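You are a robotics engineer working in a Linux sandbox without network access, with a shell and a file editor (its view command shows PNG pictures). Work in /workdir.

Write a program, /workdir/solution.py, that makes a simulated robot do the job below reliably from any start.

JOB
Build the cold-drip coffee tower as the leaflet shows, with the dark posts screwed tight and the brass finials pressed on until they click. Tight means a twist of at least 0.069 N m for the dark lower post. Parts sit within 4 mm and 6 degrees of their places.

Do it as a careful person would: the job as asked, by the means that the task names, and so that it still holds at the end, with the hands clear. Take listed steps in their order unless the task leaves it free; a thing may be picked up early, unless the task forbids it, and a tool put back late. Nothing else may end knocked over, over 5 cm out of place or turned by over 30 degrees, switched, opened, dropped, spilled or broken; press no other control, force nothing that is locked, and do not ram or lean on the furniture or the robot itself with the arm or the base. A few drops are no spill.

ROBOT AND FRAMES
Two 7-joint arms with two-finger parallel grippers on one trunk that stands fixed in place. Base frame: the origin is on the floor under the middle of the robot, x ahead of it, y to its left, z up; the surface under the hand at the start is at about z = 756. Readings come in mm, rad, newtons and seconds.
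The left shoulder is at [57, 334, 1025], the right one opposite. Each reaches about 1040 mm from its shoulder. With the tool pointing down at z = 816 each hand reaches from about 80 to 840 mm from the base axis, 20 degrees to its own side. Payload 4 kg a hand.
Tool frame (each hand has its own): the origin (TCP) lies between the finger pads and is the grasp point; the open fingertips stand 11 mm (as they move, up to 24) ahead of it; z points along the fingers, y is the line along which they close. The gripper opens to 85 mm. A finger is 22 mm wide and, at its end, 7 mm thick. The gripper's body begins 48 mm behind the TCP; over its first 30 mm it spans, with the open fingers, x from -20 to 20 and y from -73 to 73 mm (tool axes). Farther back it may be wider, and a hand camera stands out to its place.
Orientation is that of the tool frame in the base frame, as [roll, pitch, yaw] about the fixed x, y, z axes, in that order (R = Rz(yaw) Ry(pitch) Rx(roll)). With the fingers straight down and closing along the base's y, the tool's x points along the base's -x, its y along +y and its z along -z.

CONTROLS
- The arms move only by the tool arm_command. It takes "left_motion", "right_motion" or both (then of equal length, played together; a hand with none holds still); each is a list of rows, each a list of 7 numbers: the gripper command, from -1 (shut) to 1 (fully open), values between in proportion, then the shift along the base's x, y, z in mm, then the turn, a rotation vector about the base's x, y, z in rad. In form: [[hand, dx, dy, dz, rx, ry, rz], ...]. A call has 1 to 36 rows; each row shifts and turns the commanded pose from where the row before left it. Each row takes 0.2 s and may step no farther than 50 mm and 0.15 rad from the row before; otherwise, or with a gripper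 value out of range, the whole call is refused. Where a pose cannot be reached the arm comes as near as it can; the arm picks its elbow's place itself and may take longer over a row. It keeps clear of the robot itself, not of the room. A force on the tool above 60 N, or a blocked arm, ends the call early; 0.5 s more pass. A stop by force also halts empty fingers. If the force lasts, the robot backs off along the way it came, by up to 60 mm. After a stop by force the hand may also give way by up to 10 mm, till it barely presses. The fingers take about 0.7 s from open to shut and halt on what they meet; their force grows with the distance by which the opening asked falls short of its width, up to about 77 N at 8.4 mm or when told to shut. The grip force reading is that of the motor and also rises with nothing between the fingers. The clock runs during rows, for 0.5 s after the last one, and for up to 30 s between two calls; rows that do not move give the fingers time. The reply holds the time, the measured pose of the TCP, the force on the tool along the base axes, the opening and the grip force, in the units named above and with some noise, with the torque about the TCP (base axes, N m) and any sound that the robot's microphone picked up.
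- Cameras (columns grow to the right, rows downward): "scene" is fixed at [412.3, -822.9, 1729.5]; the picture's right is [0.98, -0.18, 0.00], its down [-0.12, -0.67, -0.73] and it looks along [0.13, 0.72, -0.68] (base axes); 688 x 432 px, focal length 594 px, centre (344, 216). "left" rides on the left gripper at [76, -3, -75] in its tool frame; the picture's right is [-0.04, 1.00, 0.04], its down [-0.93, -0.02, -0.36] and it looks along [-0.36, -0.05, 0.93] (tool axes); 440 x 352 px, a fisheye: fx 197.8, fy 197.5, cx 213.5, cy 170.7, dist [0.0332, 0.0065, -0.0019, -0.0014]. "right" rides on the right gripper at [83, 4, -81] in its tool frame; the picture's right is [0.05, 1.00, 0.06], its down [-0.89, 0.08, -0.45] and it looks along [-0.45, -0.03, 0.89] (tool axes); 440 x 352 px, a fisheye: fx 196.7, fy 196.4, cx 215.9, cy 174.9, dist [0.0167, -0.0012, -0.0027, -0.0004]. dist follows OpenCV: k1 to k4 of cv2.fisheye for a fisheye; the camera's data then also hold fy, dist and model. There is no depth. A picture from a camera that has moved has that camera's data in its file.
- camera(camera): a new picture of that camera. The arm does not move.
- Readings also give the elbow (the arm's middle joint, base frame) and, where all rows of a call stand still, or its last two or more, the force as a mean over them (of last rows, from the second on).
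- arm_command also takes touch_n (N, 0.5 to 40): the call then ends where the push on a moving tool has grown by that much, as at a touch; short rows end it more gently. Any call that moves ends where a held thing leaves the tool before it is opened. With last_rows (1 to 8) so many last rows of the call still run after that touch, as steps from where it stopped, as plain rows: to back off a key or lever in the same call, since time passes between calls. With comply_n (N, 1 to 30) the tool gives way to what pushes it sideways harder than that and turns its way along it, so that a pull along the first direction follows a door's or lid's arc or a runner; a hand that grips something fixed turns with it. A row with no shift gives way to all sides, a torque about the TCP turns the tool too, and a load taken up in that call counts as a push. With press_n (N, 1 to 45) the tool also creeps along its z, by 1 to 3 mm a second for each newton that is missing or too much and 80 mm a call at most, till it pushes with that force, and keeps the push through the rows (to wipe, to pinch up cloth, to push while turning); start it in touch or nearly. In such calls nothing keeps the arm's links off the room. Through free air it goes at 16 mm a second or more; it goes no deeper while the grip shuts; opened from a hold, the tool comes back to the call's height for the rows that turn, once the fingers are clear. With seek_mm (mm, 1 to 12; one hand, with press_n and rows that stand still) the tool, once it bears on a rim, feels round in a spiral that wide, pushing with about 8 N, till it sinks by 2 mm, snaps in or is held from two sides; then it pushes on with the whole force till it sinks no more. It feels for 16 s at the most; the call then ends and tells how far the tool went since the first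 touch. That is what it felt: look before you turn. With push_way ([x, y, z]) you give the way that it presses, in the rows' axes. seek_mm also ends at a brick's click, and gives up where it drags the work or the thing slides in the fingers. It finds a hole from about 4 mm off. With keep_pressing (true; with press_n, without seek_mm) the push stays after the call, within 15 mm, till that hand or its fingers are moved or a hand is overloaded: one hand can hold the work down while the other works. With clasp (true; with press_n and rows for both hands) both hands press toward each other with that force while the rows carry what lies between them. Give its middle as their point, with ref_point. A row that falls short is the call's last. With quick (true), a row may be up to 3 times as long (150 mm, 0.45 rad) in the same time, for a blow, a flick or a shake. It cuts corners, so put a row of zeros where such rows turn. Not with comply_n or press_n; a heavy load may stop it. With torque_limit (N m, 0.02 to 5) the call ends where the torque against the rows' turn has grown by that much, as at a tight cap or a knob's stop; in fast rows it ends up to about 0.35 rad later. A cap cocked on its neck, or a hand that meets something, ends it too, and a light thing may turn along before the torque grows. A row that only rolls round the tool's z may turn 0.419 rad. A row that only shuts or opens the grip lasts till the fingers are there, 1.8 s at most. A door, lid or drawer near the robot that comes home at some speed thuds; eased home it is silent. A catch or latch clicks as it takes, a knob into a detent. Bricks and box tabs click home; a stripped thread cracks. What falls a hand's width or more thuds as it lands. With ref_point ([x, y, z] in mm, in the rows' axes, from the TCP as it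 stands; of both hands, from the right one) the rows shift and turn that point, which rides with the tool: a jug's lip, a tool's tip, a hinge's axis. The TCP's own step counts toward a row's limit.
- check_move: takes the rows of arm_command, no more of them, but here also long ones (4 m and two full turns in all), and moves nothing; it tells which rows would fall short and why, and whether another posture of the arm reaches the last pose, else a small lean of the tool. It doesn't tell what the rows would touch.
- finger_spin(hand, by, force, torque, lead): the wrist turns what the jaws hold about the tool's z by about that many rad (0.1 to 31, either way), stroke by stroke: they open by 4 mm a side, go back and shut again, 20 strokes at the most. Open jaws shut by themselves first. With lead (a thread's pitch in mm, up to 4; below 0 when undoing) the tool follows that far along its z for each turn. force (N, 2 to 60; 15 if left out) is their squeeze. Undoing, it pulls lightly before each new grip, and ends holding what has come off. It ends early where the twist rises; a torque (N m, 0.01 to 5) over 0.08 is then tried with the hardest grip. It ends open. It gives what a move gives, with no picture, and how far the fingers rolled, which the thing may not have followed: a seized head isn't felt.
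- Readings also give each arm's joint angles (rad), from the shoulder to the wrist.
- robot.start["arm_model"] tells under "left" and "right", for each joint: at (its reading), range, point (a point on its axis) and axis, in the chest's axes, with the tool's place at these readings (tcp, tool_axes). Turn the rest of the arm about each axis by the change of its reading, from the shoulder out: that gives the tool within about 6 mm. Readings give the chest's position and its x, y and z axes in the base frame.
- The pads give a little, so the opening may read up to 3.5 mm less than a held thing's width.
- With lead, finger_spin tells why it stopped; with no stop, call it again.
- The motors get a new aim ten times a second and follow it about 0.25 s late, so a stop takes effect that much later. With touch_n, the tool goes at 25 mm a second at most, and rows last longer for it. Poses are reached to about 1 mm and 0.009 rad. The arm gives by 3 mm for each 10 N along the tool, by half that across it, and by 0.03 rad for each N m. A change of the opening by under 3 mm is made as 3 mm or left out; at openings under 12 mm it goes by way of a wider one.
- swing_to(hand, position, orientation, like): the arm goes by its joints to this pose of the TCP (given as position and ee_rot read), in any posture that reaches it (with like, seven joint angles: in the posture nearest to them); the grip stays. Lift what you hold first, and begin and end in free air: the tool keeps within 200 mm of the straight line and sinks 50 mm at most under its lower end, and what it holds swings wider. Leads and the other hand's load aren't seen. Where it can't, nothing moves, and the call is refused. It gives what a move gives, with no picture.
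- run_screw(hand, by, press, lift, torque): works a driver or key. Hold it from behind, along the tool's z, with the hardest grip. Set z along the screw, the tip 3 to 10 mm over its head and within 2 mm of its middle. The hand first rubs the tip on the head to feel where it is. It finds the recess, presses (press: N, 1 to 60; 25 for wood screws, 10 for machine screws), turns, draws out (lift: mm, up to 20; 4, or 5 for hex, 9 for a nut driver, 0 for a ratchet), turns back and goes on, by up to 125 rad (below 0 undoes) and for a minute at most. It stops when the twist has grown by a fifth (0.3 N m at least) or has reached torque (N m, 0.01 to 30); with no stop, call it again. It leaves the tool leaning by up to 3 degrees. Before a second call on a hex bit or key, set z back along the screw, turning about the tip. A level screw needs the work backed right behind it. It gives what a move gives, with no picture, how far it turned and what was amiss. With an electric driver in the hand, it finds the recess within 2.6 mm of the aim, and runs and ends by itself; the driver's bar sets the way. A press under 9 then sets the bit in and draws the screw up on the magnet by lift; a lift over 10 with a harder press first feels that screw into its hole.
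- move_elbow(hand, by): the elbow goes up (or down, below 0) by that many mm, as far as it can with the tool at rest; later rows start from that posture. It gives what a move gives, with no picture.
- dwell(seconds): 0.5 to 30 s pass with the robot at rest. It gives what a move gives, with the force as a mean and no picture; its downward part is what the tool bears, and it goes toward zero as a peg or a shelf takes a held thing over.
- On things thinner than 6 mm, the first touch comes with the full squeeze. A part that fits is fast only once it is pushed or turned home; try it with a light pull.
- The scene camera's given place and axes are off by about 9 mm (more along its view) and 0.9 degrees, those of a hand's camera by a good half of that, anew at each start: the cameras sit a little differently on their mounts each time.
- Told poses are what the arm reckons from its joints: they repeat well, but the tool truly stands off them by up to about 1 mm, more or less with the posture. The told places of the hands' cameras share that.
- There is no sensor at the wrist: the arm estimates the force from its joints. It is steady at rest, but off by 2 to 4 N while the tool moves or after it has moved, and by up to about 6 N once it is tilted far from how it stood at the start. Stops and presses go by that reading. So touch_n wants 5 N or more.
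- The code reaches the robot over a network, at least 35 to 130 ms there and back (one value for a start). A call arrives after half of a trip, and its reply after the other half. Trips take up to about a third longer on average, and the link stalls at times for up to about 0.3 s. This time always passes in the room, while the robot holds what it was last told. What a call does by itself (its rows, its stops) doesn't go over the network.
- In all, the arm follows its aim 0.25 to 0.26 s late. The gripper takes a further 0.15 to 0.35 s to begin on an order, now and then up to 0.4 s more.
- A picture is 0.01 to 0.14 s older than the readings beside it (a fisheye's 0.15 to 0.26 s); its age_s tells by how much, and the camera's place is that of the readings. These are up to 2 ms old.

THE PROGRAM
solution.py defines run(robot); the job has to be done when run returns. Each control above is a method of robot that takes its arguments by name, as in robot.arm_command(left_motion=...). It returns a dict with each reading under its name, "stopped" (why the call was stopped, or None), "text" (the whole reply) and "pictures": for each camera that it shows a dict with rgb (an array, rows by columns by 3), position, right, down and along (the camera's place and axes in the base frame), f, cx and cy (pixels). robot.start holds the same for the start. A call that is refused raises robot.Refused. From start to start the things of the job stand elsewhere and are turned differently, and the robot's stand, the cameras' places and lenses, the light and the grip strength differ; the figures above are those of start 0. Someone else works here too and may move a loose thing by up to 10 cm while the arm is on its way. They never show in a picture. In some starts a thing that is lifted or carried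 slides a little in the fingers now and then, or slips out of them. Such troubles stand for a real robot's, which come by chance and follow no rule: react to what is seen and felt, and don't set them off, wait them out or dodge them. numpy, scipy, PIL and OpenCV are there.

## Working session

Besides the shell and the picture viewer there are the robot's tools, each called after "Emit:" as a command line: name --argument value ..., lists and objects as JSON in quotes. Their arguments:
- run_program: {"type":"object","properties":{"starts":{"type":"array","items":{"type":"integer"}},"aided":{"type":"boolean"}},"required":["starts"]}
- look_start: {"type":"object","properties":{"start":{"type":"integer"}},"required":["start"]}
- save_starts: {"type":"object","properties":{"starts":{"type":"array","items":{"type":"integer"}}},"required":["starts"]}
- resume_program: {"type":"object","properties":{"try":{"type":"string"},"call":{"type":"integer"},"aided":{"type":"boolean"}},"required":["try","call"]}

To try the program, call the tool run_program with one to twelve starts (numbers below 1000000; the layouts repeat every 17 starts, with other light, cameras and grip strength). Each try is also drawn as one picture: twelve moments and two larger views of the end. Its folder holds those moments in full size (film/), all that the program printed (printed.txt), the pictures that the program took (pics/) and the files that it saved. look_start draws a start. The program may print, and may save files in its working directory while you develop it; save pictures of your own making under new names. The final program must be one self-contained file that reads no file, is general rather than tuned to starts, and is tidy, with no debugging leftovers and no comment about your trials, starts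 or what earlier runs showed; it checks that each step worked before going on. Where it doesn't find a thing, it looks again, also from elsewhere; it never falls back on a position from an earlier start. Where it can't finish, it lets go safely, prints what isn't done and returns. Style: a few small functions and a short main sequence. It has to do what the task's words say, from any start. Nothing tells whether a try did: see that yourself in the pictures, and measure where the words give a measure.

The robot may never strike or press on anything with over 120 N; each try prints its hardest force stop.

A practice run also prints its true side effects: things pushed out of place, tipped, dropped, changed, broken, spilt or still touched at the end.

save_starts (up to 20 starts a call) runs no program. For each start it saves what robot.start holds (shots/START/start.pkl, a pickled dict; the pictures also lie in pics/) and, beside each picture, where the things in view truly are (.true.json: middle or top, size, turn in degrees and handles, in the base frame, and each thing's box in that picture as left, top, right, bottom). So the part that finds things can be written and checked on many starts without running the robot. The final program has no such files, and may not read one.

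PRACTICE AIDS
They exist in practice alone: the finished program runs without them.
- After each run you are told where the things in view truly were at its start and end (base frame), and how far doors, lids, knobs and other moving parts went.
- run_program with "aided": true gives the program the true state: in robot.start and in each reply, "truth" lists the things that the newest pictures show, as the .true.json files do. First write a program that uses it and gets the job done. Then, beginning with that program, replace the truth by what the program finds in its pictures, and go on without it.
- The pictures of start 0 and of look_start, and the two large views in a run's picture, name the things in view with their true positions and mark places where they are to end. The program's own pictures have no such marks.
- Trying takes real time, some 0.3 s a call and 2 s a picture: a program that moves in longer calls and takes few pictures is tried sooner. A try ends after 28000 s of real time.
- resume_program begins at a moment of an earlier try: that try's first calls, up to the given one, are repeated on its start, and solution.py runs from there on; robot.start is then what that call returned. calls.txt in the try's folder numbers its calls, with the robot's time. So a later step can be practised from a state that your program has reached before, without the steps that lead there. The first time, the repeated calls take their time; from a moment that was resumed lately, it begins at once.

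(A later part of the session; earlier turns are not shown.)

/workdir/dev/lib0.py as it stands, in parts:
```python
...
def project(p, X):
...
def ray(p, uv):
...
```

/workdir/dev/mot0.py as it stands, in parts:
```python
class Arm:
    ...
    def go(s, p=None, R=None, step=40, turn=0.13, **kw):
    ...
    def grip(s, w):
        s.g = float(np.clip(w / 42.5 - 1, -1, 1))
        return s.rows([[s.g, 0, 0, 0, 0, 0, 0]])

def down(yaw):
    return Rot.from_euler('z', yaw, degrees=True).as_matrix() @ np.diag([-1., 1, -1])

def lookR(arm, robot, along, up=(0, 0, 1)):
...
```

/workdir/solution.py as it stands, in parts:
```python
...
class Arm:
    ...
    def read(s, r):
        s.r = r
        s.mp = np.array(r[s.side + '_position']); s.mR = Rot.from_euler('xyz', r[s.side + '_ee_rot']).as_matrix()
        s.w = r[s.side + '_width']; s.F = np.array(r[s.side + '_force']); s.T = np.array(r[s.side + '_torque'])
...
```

View /workdir/dev/a.png

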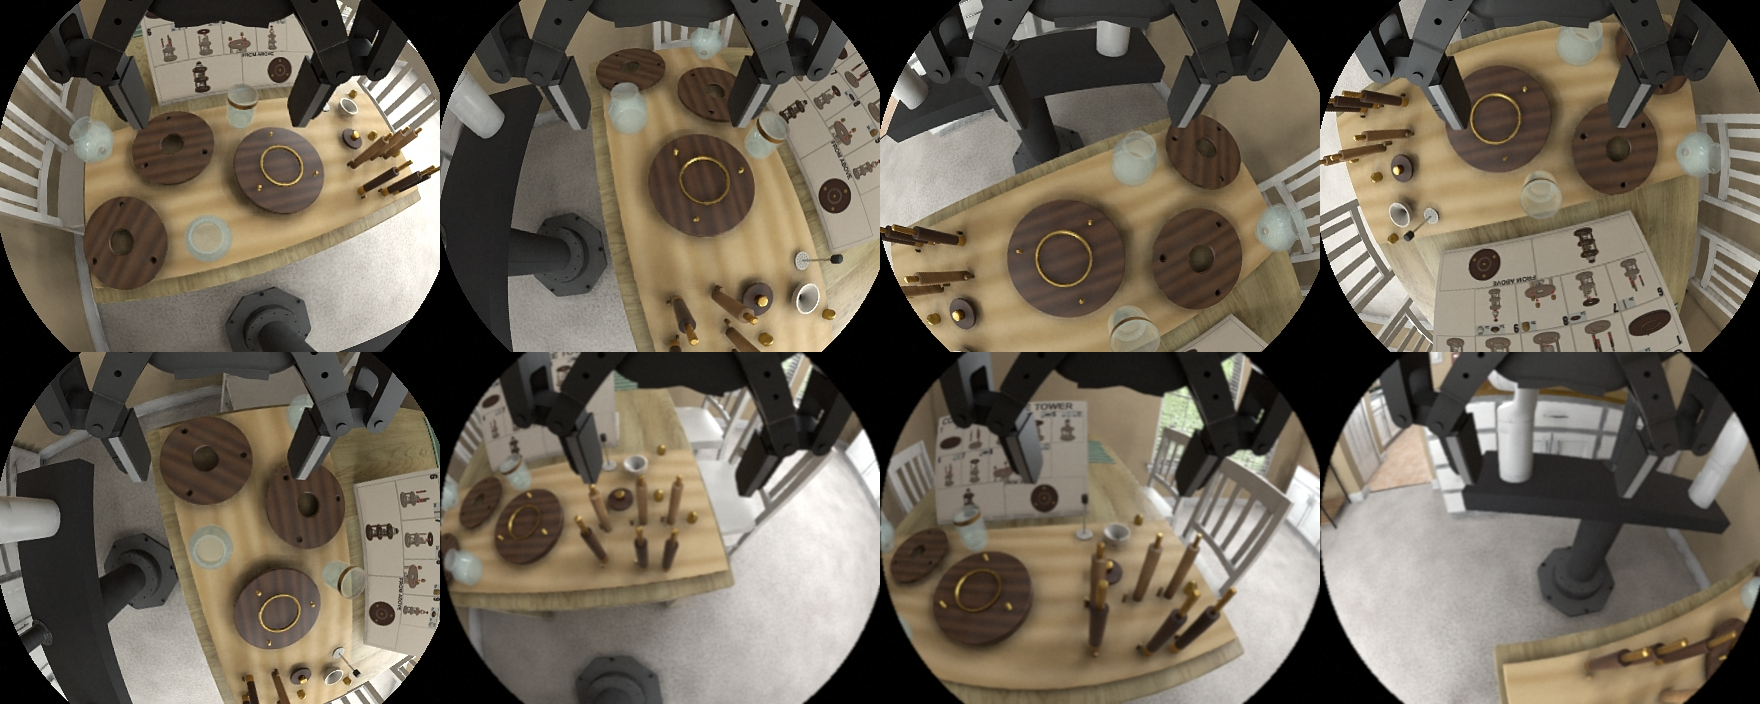

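View /workdir/dev/b.png

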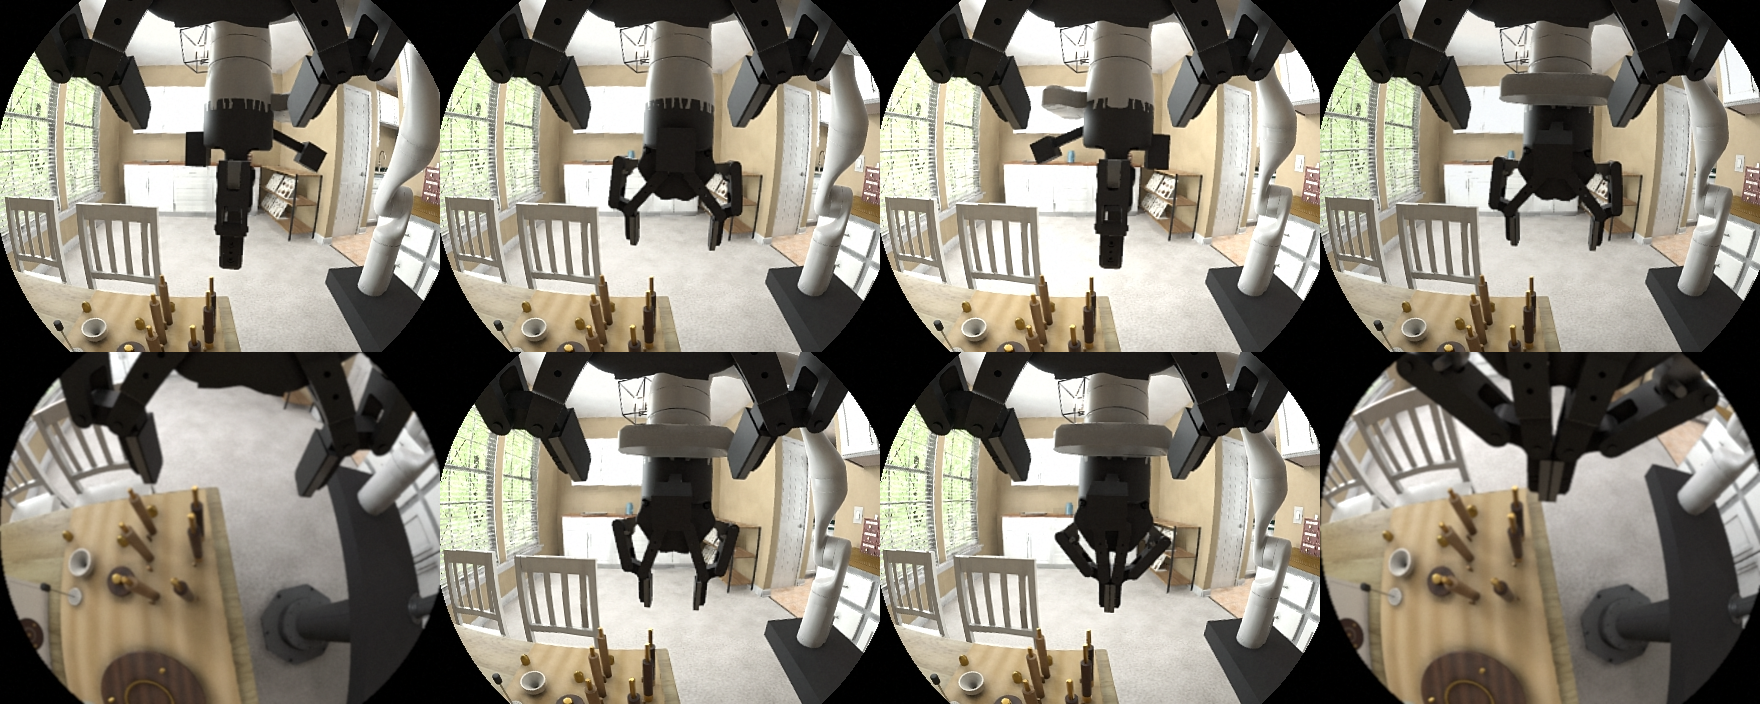

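```bash
cd /workdir && cat > dev/cal0.py <<'EOF'
import sys; sys.path.insert(0,'/workdir/dev')
from lib0 import *
from scipy.optimize import least_squares
import itertools
def axes(p): 
    U,_,V=np.linalg.svd(np.array([p['right'],p['down'],p['along']]).T); return U@V
def corrected(p,x):
    R=axes(p); q=dict(p); q['position']=p['position']+R@x[:3]
    R=R@Rot.from_rotvec(x[3:6]/1000).as_matrix(); q['right'],q['down'],q['along']=R.T
    return q
def feats(p):
    g=cv2.cvtColor(p['rgb'],cv2.COLOR_RGB2GRAY)
    yy,xx=np.mgrid[:352,:440]
    m=(np.hypot(xx-p['cx'],yy-p['cy'])<205).astype(np.uint8)
    k,d=cv2.SIFT_create(contrastThreshold=0.012,enable_precise_upscale=True).detectAndCompute(g,m)
    d=np.sqrt(d/d.sum(1,keepdims=True))
    return ray(p,np.array([a.pt for a in k]))@axes(p),d
def epi(Ra,Ca,Rb,Cb,a,b):
    a=a@Ra.T;b=b@Rb.T;t=(Cb-Ca)/np.linalg.norm(Cb-Ca)
    na,nb=np.cross(t,a),np.cross(t,b)
    return 197*(na*b).sum(1)/np.sqrt((na**2).sum(1)+(nb**2).sum(1))
def calib(P,sp=0.3,sr=0.7,verbose=True):
    F=[feats(p) for p in P]; Rs=[axes(p) for p in P]; Cs=[p['position'] for p in P]
    M=[]
    for i,j in itertools.combinations(range(len(P)),2):
        if np.linalg.norm(Cs[i]-Cs[j])<20: continue
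        m=[a for a,b in cv2.BFMatcher().knnMatch(F[i][1],F[j][1],k=2) if a.distance<0.85*b.distance]
        a=F[i][0][[k.queryIdx for k in m]];b=F[j][0][[k.trainIdx for k in m]]
        ok=(abs(epi(Rs[i],Cs[i],Rs[j],Cs[j],a,b))<12)&(np.linalg.norm(a-b,axis=1)>0.02)
        M.append((i,j,a[ok],b[ok]))
    n=len(P)
    def res(x):
        R=[];C=[]
        for i in range(n):
            y=x[:6]+(x[6+6*i:12+6*i] if len(x)>6 else 0)
            R.append(Rs[i]@Rot.from_rotvec(y[3:]/1000).as_matrix());C.append(Cs[i]+Rs[i]@y[:3])
        return np.concatenate([epi(R[i],C[i],R[j],C[j],a,b) for i,j,a,b in M])
    x=np.zeros(6)
    for s in (3,1,.4):
        o=least_squares(res,x,loss='cauchy',f_scale=s);x=o.x
    r=res(x); 
    if verbose: print(len(r),(abs(r)<1).sum(),np.median(abs(r)),x.round(2))
    x=np.r_[x,np.zeros(6*n)]
    for it in range(5):
        w=1/np.sqrt(1+(res(x)/.4)**2)/.3
        o=least_squares(lambda x:np.r_[res(x)*w,x[6:]/np.tile([sp]*3+[sr]*3,n)],x,max_nfev=3);x=o.x
    r=res(x)
    if verbose: print(len(r),(abs(r)<1).sum(),np.median(abs(r)),x[:6].round(2),np.sqrt(np.diag(np.linalg.inv(o.jac.T@o.jac)))[:6].round(2)); print(x[6:].reshape(-1,6).std(0).round(2))
    return x[:6]
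if __name__=='__main__':
    P=pickle.load(open('runs/005_start0/pics.pkl','rb'))
    X={}
    for side in ('left','right'):
        Q=[p for p in P if p['side']==side and p['tag']=='cal']
        if side=='right': Q=Q[:3]+Q[5:]+[P[20]]
        t=time.time();X[side]=calib(Q);print(time.time()-t)
        calib(Q[::2]);calib(Q[1::2])
    pickle.dump(X,open('dev/cal_s0.pkl','wb'))
    out=[]
    for k,ax in ((16,0),(17,1),(19,1),(23,1)):
        p=corrected(P[k],X['left']); R=Rot.from_euler('xyz',p['r']['right_ee_rot']).as_matrix(); c=np.array(p['r']['right_position'])
        zz,aa=np.mgrid[-220:40:.5,-120:120:.5]
        uv=project(p,c+aa[...,None]*R[:,ax]+zz[...,None]*R[:,2]).astype(np.float32)
        im=cv2.remap(p['rgb'],uv[...,0],uv[...,1],cv2.INTER_CUBIC); im=(255*(im/255.)**.6).astype(np.uint8)
        for a in range(-120,120,20): cv2.line(im,(2*(a+120),0),(2*(a+120),520),(255,0,0) if a==0 else (0,160,0),1)
        for a in range(-220,40,20): cv2.line(im,(0,2*(a+220)),(480,2*(a+220)),(255,0,0) if a%100==0 else (0,160,0),1)
        out.append(im)
    cv2.imwrite('dev/a.png',np.hstack(out)[:,:,::-1])
EOF
python3 dev/cal0.py
```

```text
1988 1405 0.39420927469908296 [ 5.07  1.27 -4.32  3.04  9.74  1.62]
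1988 1404 0.37306480734718617 [ 4.87  1.14 -4.44  2.48 10.07  3.35] [0.15 0.22 0.44 0.39 0.42 0.88]
[0.16 0.16 0.25 0.34 0.3  0.64]
1.7861335277557373
315 226 0.32948306505535063 [ 4.52 -0.19 -4.97  0.71 10.73 -2.04]
315 226 0.29701119966006895 [ 4.22 -0.25 -5.17  0.48 11.43 -2.43] [0.35 0.58 0.75 1.01 0.77 1.54]
[0.12 0.09 0.23 0.08 0.22 0.51]
456 313 0.4657988091949018 [ 4.77  0.83 -4.38  2.13  9.79  1.55]
456 312 0.446742717463401 [ 4.78  0.85 -4.22  2.22  9.81  1.72] [0.25 0.38 1.01 0.57 0.81 1.88]
[0.04 0.05 0.08 0.27 0.1  0.54]
1372 981 0.3918051087785488 [-1.23  1.56  2.49 -3.73  5.27 -1.74]
1372 981 0.35300003526153784 [-1.37  1.85  2.   -3.44  5.46 -2.26] [0.2  0.41 0.58 0.42 0.57 0.95]
[0.13 0.12 0.12 0.46 0.54 0.25]
1.2725822925567627
432 315 0.3599774991653198 [-1.77  4.97 -2.93 -4.35  6.96 -5.14]
432 315 0.3260574557447298 [-1.96  5.31 -3.51 -3.95  6.96 -4.93] [0.69 2.74 4.56 0.79 2.6  4.53]
[0.1  0.01 0.15 0.6  0.45 0.29]
97 60 0.5527373033396112 [ 2.41 -4.74 12.49  2.36  4.17 -3.22]
97 59 0.5329414338479783 [ 1.97 -3.64 10.74  1.9   4.46 -4.28] [0.9  2.28 3.25 1.53 0.98 2.  ]
[0.03 0.06 0.11 0.25 0.1  0.12]
```

View /workdir/dev/a.png

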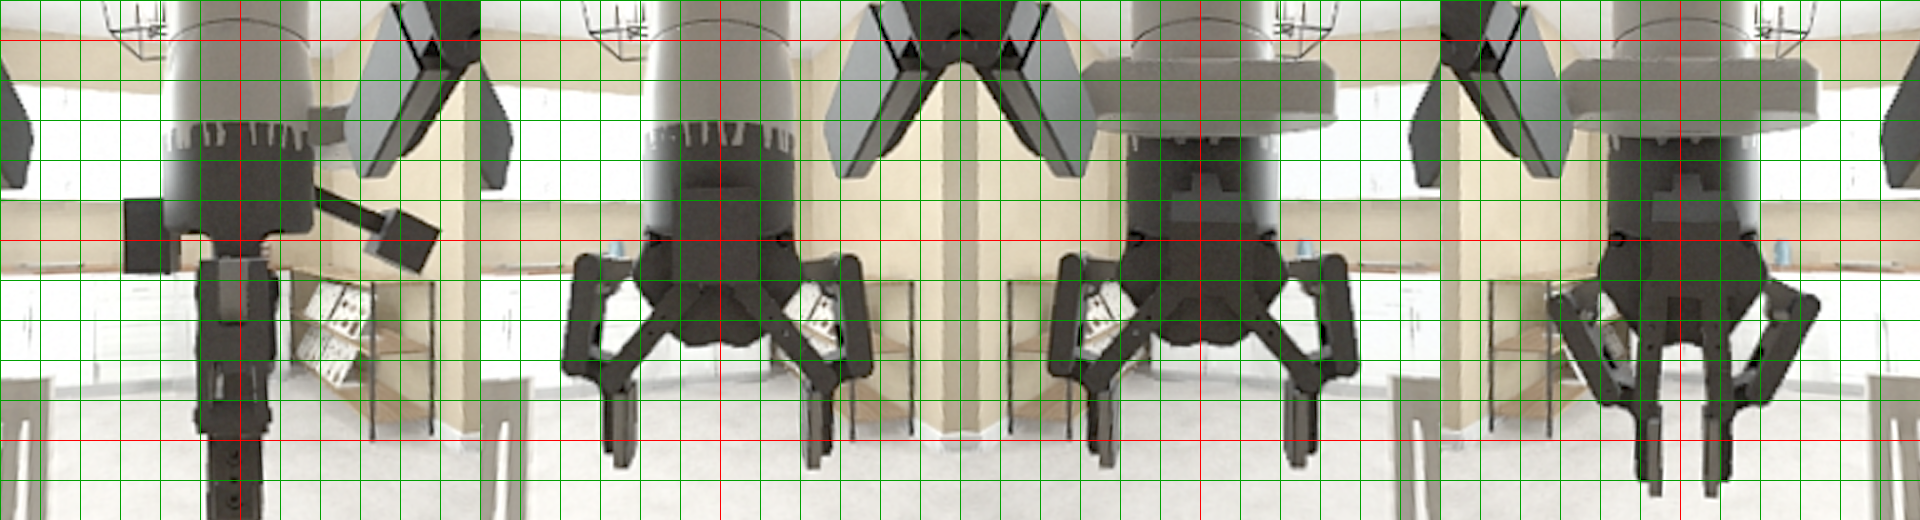

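```bash
cd /workdir
cat dev/lib0.py dev/mot0.py > solution.py; cat >> solution.py <<'EOF'

def pose(yaw, tilt):
    return down(yaw) @ Rot.from_euler('y', tilt, degrees=True).as_matrix()

def run(robot):
    L, Rr = Arm(robot, 'left'), Arm(robot, 'right')
    pics = []
    def snap(A, tag='', **kw):
        r0 = robot.dwell(seconds=0.5)
        r = robot.camera(camera=A.side)
        p = r['pictures'][A.side]; p['side'] = A.side; p['tag'] = tag; p.update(kw)
        p['r'] = {k: v for k, v in r0.items() if k not in ('pictures', 'text')}
        pics.append(p)
    def show(A, B, name, xy, h, gz, w, yaw, tilt):
        sg = 1 if A is L else -1
        R = pose(yaw, tilt)
        A.go([*xy, 1000], R); A.grip(min(85, w + 20)); A.go([*xy, 768 + gz]); A.grip(w - 3.5)
        r0 = robot.dwell(seconds=0.5)
        foot = A.mR.T @ (np.array([*xy, 768]) - A.mp); ax = A.mR[2].copy()
        A.go([*xy, 768 + gz + 20], step=5); r = robot.dwell(seconds=0.5)
        print(name, 'w', A.w, 'gf', r[A.side + '_gripper_force'], r0[A.side + '_force'], r[A.side + '_force'], r[A.side + '_torque'])
        A.go([*xy, 950 + gz])
        mid = np.array([480, 0, 1060.])
        R2 = pose(90 * sg, tilt)
        A.go(mid - R2 @ (foot + ax * h / 2), R2)
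        d = 120 + w / 2 + (60 if name == 'shelf' else 0)
        for al in ([0, sg, 0], [0, sg, .45]):
            Rb, c = lookR(B, robot, al, up=(0, 0, 1))
            B.go(mid - np.array(al) / np.linalg.norm(al) * d - c, Rb)
            snap(B, name, foot=A.mp + A.mR @ foot, ax=A.mR @ ax)
        snap(A, name + '_own')
        Rb, c = lookR(B, robot, [0, sg, 0], up=(0, 0, 1))
        B.go(mid - np.array([0, sg * 330, 0]) - c, Rb)
        A.go([*xy, 950 + gz], R); A.go([*xy, 768 + gz + 15]); A.go([*xy, 768 + gz], step=4); A.grip(min(85, w + 20)); A.go([*xy, 1000])
    L.go([450, 300, 1100], down(-20)); Rr.go([450, -150, 1100], down(-90))
    print(L.r['left_joint angles'])
    for a in (60, 150, 240): L.go(R=down(a))
    Rb, c = lookR(L, robot, [0, -1, 0]); L.go(np.array([480, 330, 1060]) - c, Rb)
    print(L.r['left_joint angles'])
    show(Rr, L, 'dark', (535, -127), 151, 110, 18, -90, 0)
    show(Rr, L, 'pale', (604, -50), 134, 110, 18, -90, 0)
    show(Rr, L, 'finial', (829, -139), 25, 26, 21, -165, 30)
    show(Rr, L, 'funnel', (761, -85), 26, 28, 54, -175, 15)
    show(Rr, L, 'filter', (770, -18), 97, 100, 10, -160, 20)
    pickle.dump(pics, open('pics.pkl', 'wb'))
EOF
```

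```text
(no output)
```

Emit:
run_program --starts '[0]' --aided true

```text
start 0: the program ran to its end; ended at 171 s after 121 calls; force stops 0; side effects: none; picture: runs/006_start0/film.png
truly, at the start (base frame, mm): tower base middle [593.0, 133.0, 786.0], turned -78.0 degrees; pale upper post middle [604.0, -50.0, 835.0], turned -129.0 degrees; pale upper post middle [626.0, -118.0, 835.0], turned 119.0 degrees; pale upper post middle [631.0, -172.0, 835.0], turned -73.0 degrees; round shelf middle [645.0, 338.0, 785.0], turned -78.0 degrees; round shelf middle [459.0, 419.0, 785.0], turned 155.0 degrees; small glass carafe middle [467.0, 268.0, 809.0], turned -78.0 degrees; china funnel middle [761.0, -85.0, 781.0], turned -117.0 degrees; glass brew chamber middle [709.0, 203.0, 810.0], turned -100.0 degrees; lift-out filter middle [770.0, -18.0, 817.0], turned 135.0 degrees; glass water globe middle [646.0, 499.0, 815.0], turned -78.0 degrees; globe lid middle [670.0, -66.0, 783.0], turned -101.0 degrees; dark lower post middle [543.0, -53.0, 843.0], turned 112.0 degrees; brass finial middle [829.0, -139.0, 780.0], turned 96.0 degrees; dark lower post middle [535.0, -127.0, 843.0], turned 48.0 degrees; brass finial middle [685.0, -143.0, 780.0], turned -178.0 degrees
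truly, at the end (base frame, mm): tower base middle [593.0, 133.0, 786.0], turned -78.0 degrees; pale upper post middle [605.0, -50.0, 835.0], turned -129.0 degrees; pale upper post middle [626.0, -118.0, 835.0], turned 119.0 degrees; pale upper post middle [631.0, -172.0, 835.0], turned -73.0 degrees; round shelf middle [645.0, 338.0, 785.0], turned -78.0 degrees; round shelf middle [459.0, 419.0, 785.0], turned 155.0 degrees; small glass carafe middle [467.0, 268.0, 809.0], turned -78.0 degrees; china funnel middle [761.0, -85.0, 781.0], turned -121.0 degrees; glass brew chamber middle [709.0, 203.0, 810.0], turned -100.0 degrees; lift-out filter middle [771.0, -17.0, 817.0], turned 135.0 degrees; glass water globe middle [646.0, 499.0, 815.0], turned -78.0 degrees; globe lid middle [670.0, -66.0, 783.0], turned -101.0 degrees; dark lower post middle [543.0, -53.0, 843.0], turned 112.0 degrees; brass finial middle [829.0, -139.0, 780.0], turned 97.0 degrees; dark lower post middle [536.0, -128.0, 843.0], turned 47.0 degrees; brass finial middle [685.0, -143.0, 780.0], turned -178.0 degrees
[-0.798, 0.504, -1.419, 1.449, 0.497, 1.602, 2.911]
[-0.717, 0.541, -0.426, 1.672, -0.922, 1.494, -0.99]
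dark w 17.2 gf 12.4 [-0.9, -0.9, -1.4] [-0.6, -1.8, -1.3] [0.12, -0.27, -0.14]
pale w 17.5 gf 15.4 [-1.1, -1.5, -1.4] [0.4, -1.3, -2.0] [0.02, -0.02, -0.13]
finial w 20.5 gf 17.4 [0.9, -1.0, -0.8] [-0.6, 0.1, -3.0] [-0.11, -0.38, -0.18]
funnel w 53.5 gf 15.0 [0.0, -1.5, -2.7] [0.6, -0.8, -2.0] [-0.09, -0.12, -0.16]
filter w 13.5 gf 43.4 [-0.8, -1.1, -2.4] [-0.8, 0.3, -1.5] [-0.18, -0.29, -0.16]
SHORT [-1.   0.2 -9.6] : [[1.0, 0.0, 0.0], [0.0, 1.0, 0.0], [0.0, 0.0, 1.0]]
SHORT [-1.3 -2.2 -1.6] : [[1.0, 0.0, 0.0], [0.0, 1.0, 0.0], [0.0, 0.0, 1.0]]
```

```bash
cd /workdir; cat > dev/ortho.py <<'EOF'
import sys; sys.path.insert(0,'/workdir/dev')
from cal0 import *
X=pickle.load(open('dev/cal_s0.pkl','rb'))
S=179/170
def ortho(p,W,H,k=6):
    p=corrected(p,X[p['side']]); a=p['ax']; u=np.cross(p['foot']-p['position'],a);u/=np.linalg.norm(u)
    zz,aa=np.mgrid[H:-10:-1/k,-W:W:1/k]
    uv=project(p,p['foot']+S*(aa[...,None]*u+zz[...,None]*a)).astype(np.float32)
    im=cv2.remap(p['rgb'],uv[...,0],uv[...,1],cv2.INTER_CUBIC); im=(255*(im/255.)**.7).astype(np.uint8); o=im.copy()
    for x in range(-W//10*10,W,10): cv2.line(im,(k*(x+W),0),(k*(x+W),2000),(255,0,0) if x==0 else (0,160,0),1)
    for z in range(0,H,10):
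        cv2.line(im,(0,k*(H-z)),(2000,k*(H-z)),(255,0,0) if z%50==0 else (0,160,0),1)
    d=p['position']-p['foot']; print(p['tag'],'cam h',d@a/S,'dist',np.linalg.norm(np.cross(d,a))/S)
    return cv2.addWeighted(im,.5,o,.5,0)
def pad(ims,ax=1):
    n=max(i.shape[1-ax] for i in ims)
    return np.concatenate([np.pad(i,[(0,n-i.shape[0]) if ax else (0,4),(0,4) if ax else (0,n-i.shape[1]),(0,0)]) for i in ims],ax)
if __name__=='__main__':
    P=pickle.load(open('runs/006_start0/pics.pkl','rb'))
    im=pad([ortho(P[0],15,150),ortho(P[1],15,150),ortho(P[3],15,150),ortho(P[4],15,150),pad([ortho(P[6],30,30),ortho(P[7],30,30),ortho(P[9],30,30),ortho(P[10],30,30)],0),ortho(P[12],20,110),ortho(P[13],20,110)])
    cv2.imwrite('dev/a.png',im[:,:,::-1])
    cv2.imwrite('dev/b.png',np.hstack([cv2.resize(P[i]['rgb'][::-1,::-1,::-1][40:250,155:305],None,fx=2.2,fy=2.2,interpolation=cv2.INTER_CUBIC) for i in (2,5,8,11,14)]))
EOF
python3 dev/ortho.py
```

```text
dark cam h 73.79987346862872 dist 126.74520964963318
dark cam h 21.795578019491813 dist 116.01607890080956
pale cam h 64.38527530727873 dist 126.79670622135123
pale cam h 12.991981865525071 dist 116.72688381094136
finial cam h 13.491154391471664 dist 128.72932359887702
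finial cam h -39.598103317259245 dist 117.37738104713615
funnel cam h 13.699489415413531 dist 144.71142140352742
funnel cam h -45.69857625127633 dist 132.86086409108228
filter cam h 48.21118325101506 dist 124.20273479296593
filter cam h -2.147804676451456 dist 113.9781807085111
```

View /workdir/dev/a.png

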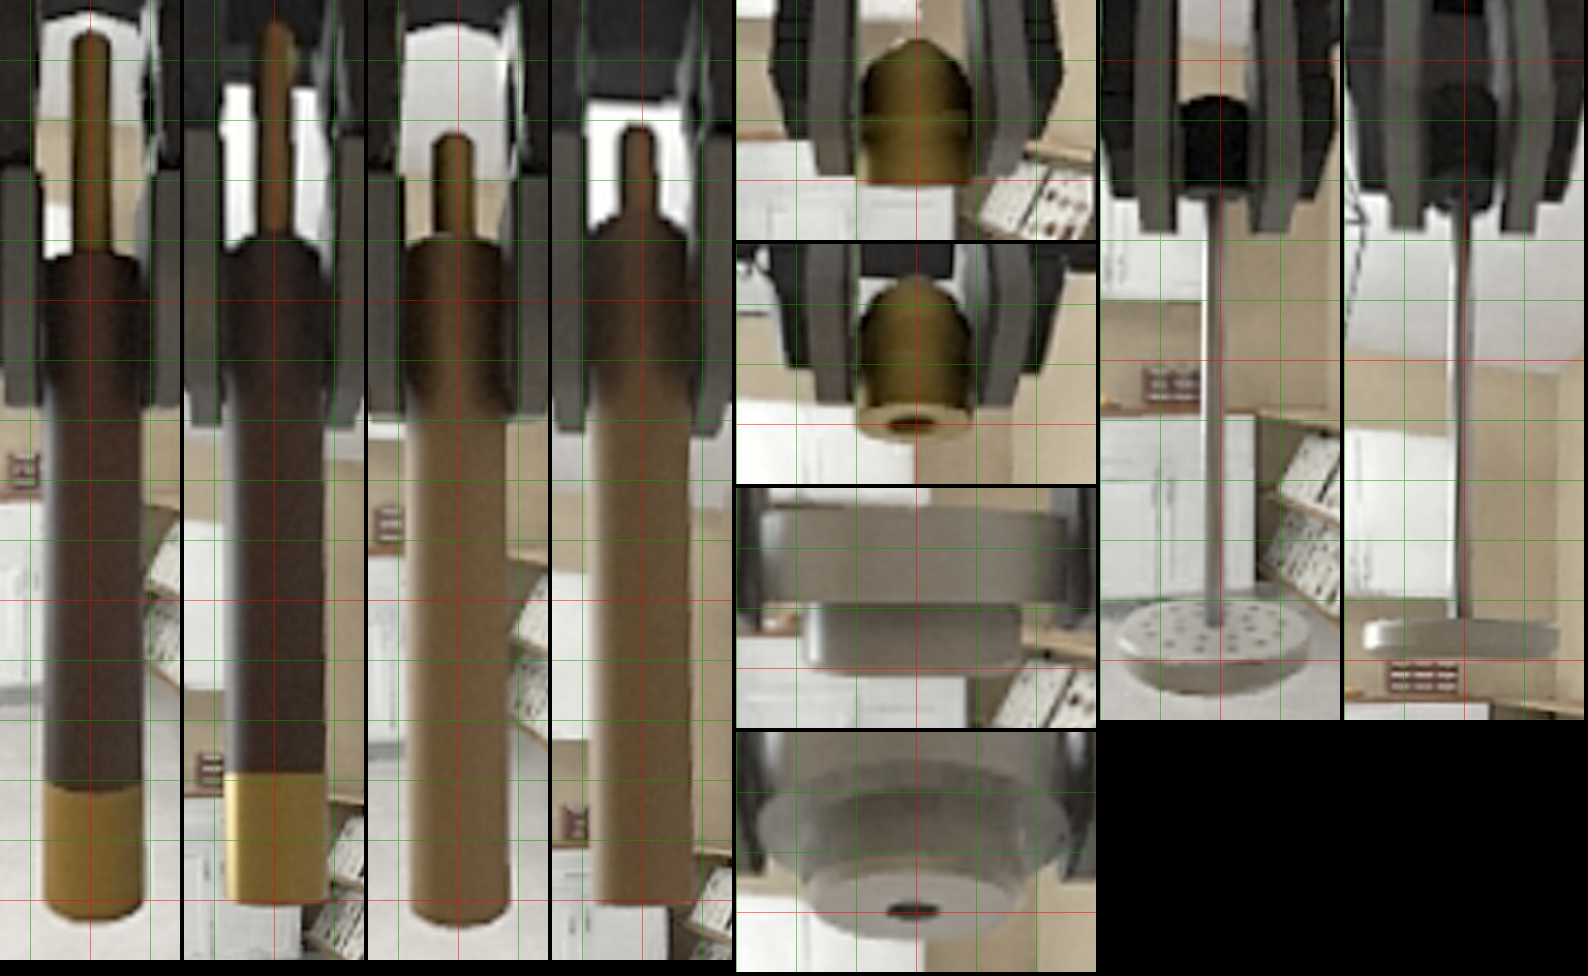

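View /workdir/dev/b.png

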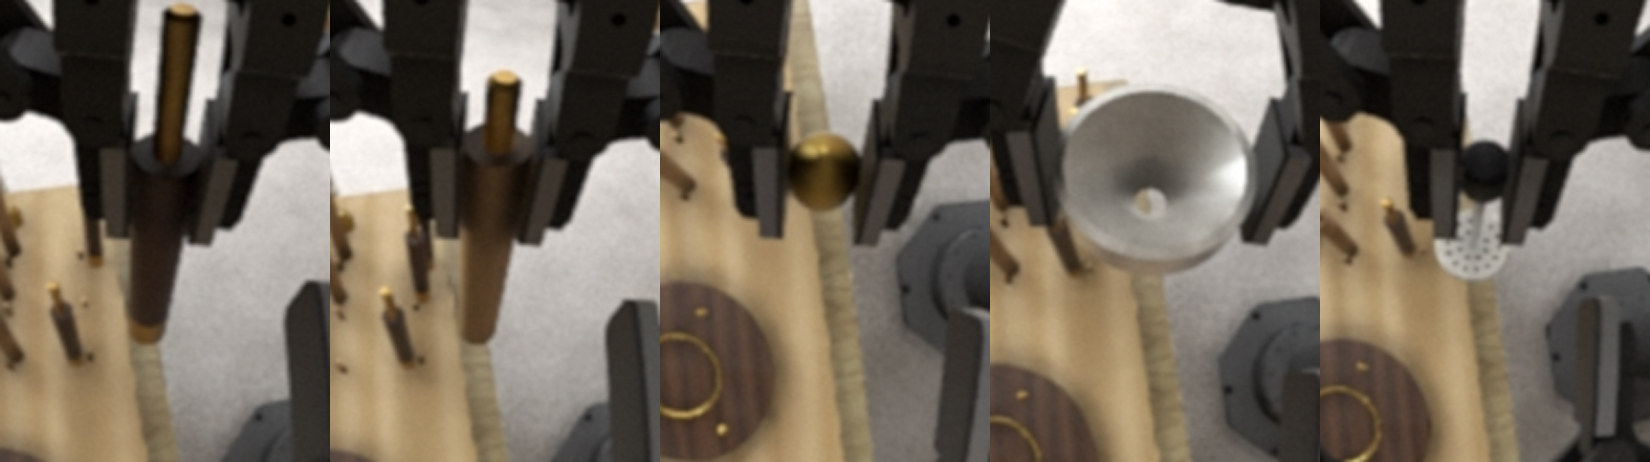

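```bash
cd /workdir
python3 - <<'EOF'
s=open('solution.py').read()
a=s.index("    show(Rr, L, 'dark'"); b=s.index("    pickle.dump")
s=s[:a]+'''    show(Rr, L, 'lid', (670, -66), 30, 42, 16, 18, 0)
    Rr.go([450, -300, 1100], down(-90)); Rr.go(R=down(-170)); Rr.go(R=down(-240))
    Rb, c = lookR(Rr, robot, [0, 1, 0]); Rr.go(np.array([480, -330, 1060]) - c, Rb)
    L.go([450, 300, 1100], down(180))
    show(L, Rr, 'chamber', (709, 203), 84, 80, 58, 170, 10)
    show(L, Rr, 'carafe', (467, 268), 82, 85, 46, 150, 0)
    show(L, Rr, 'globe', (646, 499), 94, 97, 50, 150, 0)
    pickle.dump(pics, open('pics.pkl', 'wb'))
    for yaw, t in ((0, 0), (0, -30), (100, 0), (180, 10), (270, 0)):
        L.go([593, 133, 960], pose(yaw, t)); L.go([593, 133, 880]); snap(L, 'base'); L.go([593, 133, 960])
    for yaw, t in ((270, 0), (180, 10), (100, 0), (0, 0), (0, -40)):
        L.go([645, 338, 960], pose(yaw, t)); L.go([630, 338, 860]); snap(L, 'shelf'); L.go([645, 338, 960])
    L.go([645 - 52, 338, 900], down(90)); L.grip(76); L.go([645 - 52, 338, 793], step=15); L.grip(50); robot.dwell(seconds=.5); snap(L, 'sh')
    L.go([645 - 52, 338, 820], step=5); L.go([500, 100, 1120]); print(L.w, L.F, L.T); snap(L, 'sh'); snap(Rr, 'sh')
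    L.go([645 - 52, 338, 950]); snap(L, 'sh'); p = robot.camera(camera='scene')
'''+s[b:]
open('solution.py','w').write(s)
EOF
```

```text
(no output)
```

Emit:
run_program --starts '[0]' --aided true

```text
start 0: the program ran to its end; ended at 244 s after 170 calls; force stops 0; side effects: tower shelf is still touched; picture: runs/007_start0/film.png
truly, at the start (base frame, mm): tower base middle [593.0, 133.0, 786.0], turned -78.0 degrees; pale upper post middle [604.0, -50.0, 835.0], turned -129.0 degrees; pale upper post middle [626.0, -118.0, 835.0], turned 119.0 degrees; pale upper post middle [631.0, -172.0, 835.0], turned -73.0 degrees; round shelf middle [645.0, 338.0, 785.0], turned -78.0 degrees; round shelf middle [459.0, 419.0, 785.0], turned 155.0 degrees; small glass carafe middle [467.0, 268.0, 809.0], turned -78.0 degrees; china funnel middle [761.0, -85.0, 781.0], turned -117.0 degrees; glass brew chamber middle [709.0, 203.0, 810.0], turned -100.0 degrees; lift-out filter middle [770.0, -18.0, 817.0], turned 135.0 degrees; glass water globe middle [646.0, 499.0, 815.0], turned -78.0 degrees; globe lid middle [670.0, -66.0, 783.0], turned -101.0 degrees; dark lower post middle [543.0, -53.0, 843.0], turned 112.0 degrees; brass finial middle [829.0, -139.0, 780.0], turned 96.0 degrees; dark lower post middle [535.0, -127.0, 843.0], turned 48.0 degrees; brass finial middle [685.0, -143.0, 780.0], turned -178.0 degrees
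truly, at the end (base frame, mm): tower base middle [593.0, 133.0, 786.0], turned -78.0 degrees; pale upper post middle [604.0, -51.0, 835.0], turned -129.0 degrees; pale upper post middle [626.0, -118.0, 835.0], turned 119.0 degrees; pale upper post middle [631.0, -172.0, 835.0], turned -73.0 degrees; round shelf middle [643.0, 338.0, 942.0], turned -78.0 degrees; round shelf middle [459.0, 419.0, 785.0], turned 155.0 degrees; small glass carafe middle [463.0, 271.0, 809.0], turned -74.0 degrees; china funnel middle [761.0, -85.0, 781.0], turned -117.0 degrees; glass brew chamber middle [710.0, 204.0, 810.0], turned -101.0 degrees; lift-out filter middle [770.0, -18.0, 817.0], turned 135.0 degrees; glass water globe middle [643.0, 502.0, 815.0], turned -75.0 degrees; globe lid middle [670.0, -65.0, 783.0], turned -101.0 degrees; dark lower post middle [543.0, -53.0, 843.0], turned 112.0 degrees; brass finial middle [829.0, -139.0, 780.0], turned 96.0 degrees; dark lower post middle [535.0, -127.0, 843.0], turned 48.0 degrees; brass finial middle [685.0, -143.0, 780.0], turned -178.0 degrees
[-0.798, 0.504, -1.419, 1.449, 0.497, 1.602, 2.911]
[-0.721, 0.539, -0.429, 1.676, -0.923, 1.489, -0.99]
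lid w 17.2 gf 29.5 [-0.8, -1.5, -1.0] [-0.2, -1.4, -1.9] [0.05, -0.18, -0.03]
chamber w 57.8 gf 19.3 [-0.9, -1.3, 1.6] [-0.6, -1.5, -2.4] [0.11, -0.22, 0.05]
carafe w 45.5 gf 22.4 [-2.0, 0.6, -0.2] [-0.4, -1.0, -1.6] [0.04, -0.09, -0.03]
globe w 52.5 gf 45.3 [1.0, -1.2, 0.4] [-0.5, -0.9, -1.9] [-0.01, -0.06, -0.03]
SHORT [-0.19515711  1.25300079  4.0525944 ] : [[1.0, 0.0, 0.0], [0.0, 1.0, 0.0], [0.0, 0.0, 1.0]]
SHORT [-0.49515711  0.11568162 -3.06950906] : [[1.0, -0.0001, 0.0], [0.0001, 1.0, 0.0], [0.0, 0.0, 1.0]]
SHORT [ 1.7  2.6 -0.8] : [[1.0, 0.0, 0.0], [0.0, 1.0, 0.0], [0.0, 0.0, 1.0]]
61.1 [-0.9 -0.8 -3.1] [-0.11 -0.22  0.13]
```

```bash
cd /workdir; cat > dev/t.py <<'EOF'
from ortho import *
P=pickle.load(open('runs/007_start0/pics.pkl','rb'))
im=pad([pad([ortho(P[0],30,35,5),ortho(P[1],30,35,5)],0)]+[pad([ortho(P[i],45,95,5),ortho(P[i+1],45,95,5)],0) for i in (3,6,9)])
cv2.imwrite('dev/a.png',im[:,:,::-1])
print([p['tag'] for p in P])
ims=[p['rgb'][::-1,::-1,::-1] for p in P]
cv2.imwrite('dev/b.png',np.vstack([np.hstack([ims[j] for j in r]) for r in ((5,8,11,13),(21,22,24,25))]))
EOF
python3 dev/t.py
```

```text
lid cam h 16.41578200926099 dist 126.37809539799711
lid cam h -34.8512019832614 dist 115.57038708097457
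chamber cam h 41.6792848316659 dist 141.43284604966394
chamber cam h -15.790814065116944 dist 127.25958815249432
carafe cam h 41.11041083633945 dist 135.82001906091398
carafe cam h -13.831728512050562 dist 122.89508304326166
globe cam h 46.75439628386031 dist 138.40444270441978
globe cam h -5.968868156260784 dist 122.4857838821487
['lid', 'lid', 'lid_own', 'chamber', 'chamber', 'chamber_own', 'carafe', 'carafe', 'carafe_own', 'globe', 'globe', 'globe_own', 'base', 'base', 'base', 'base', 'base', 'shelf', 'shelf', 'shelf', 'shelf', 'shelf', 'sh', 'sh', 'sh', 'sh']
```

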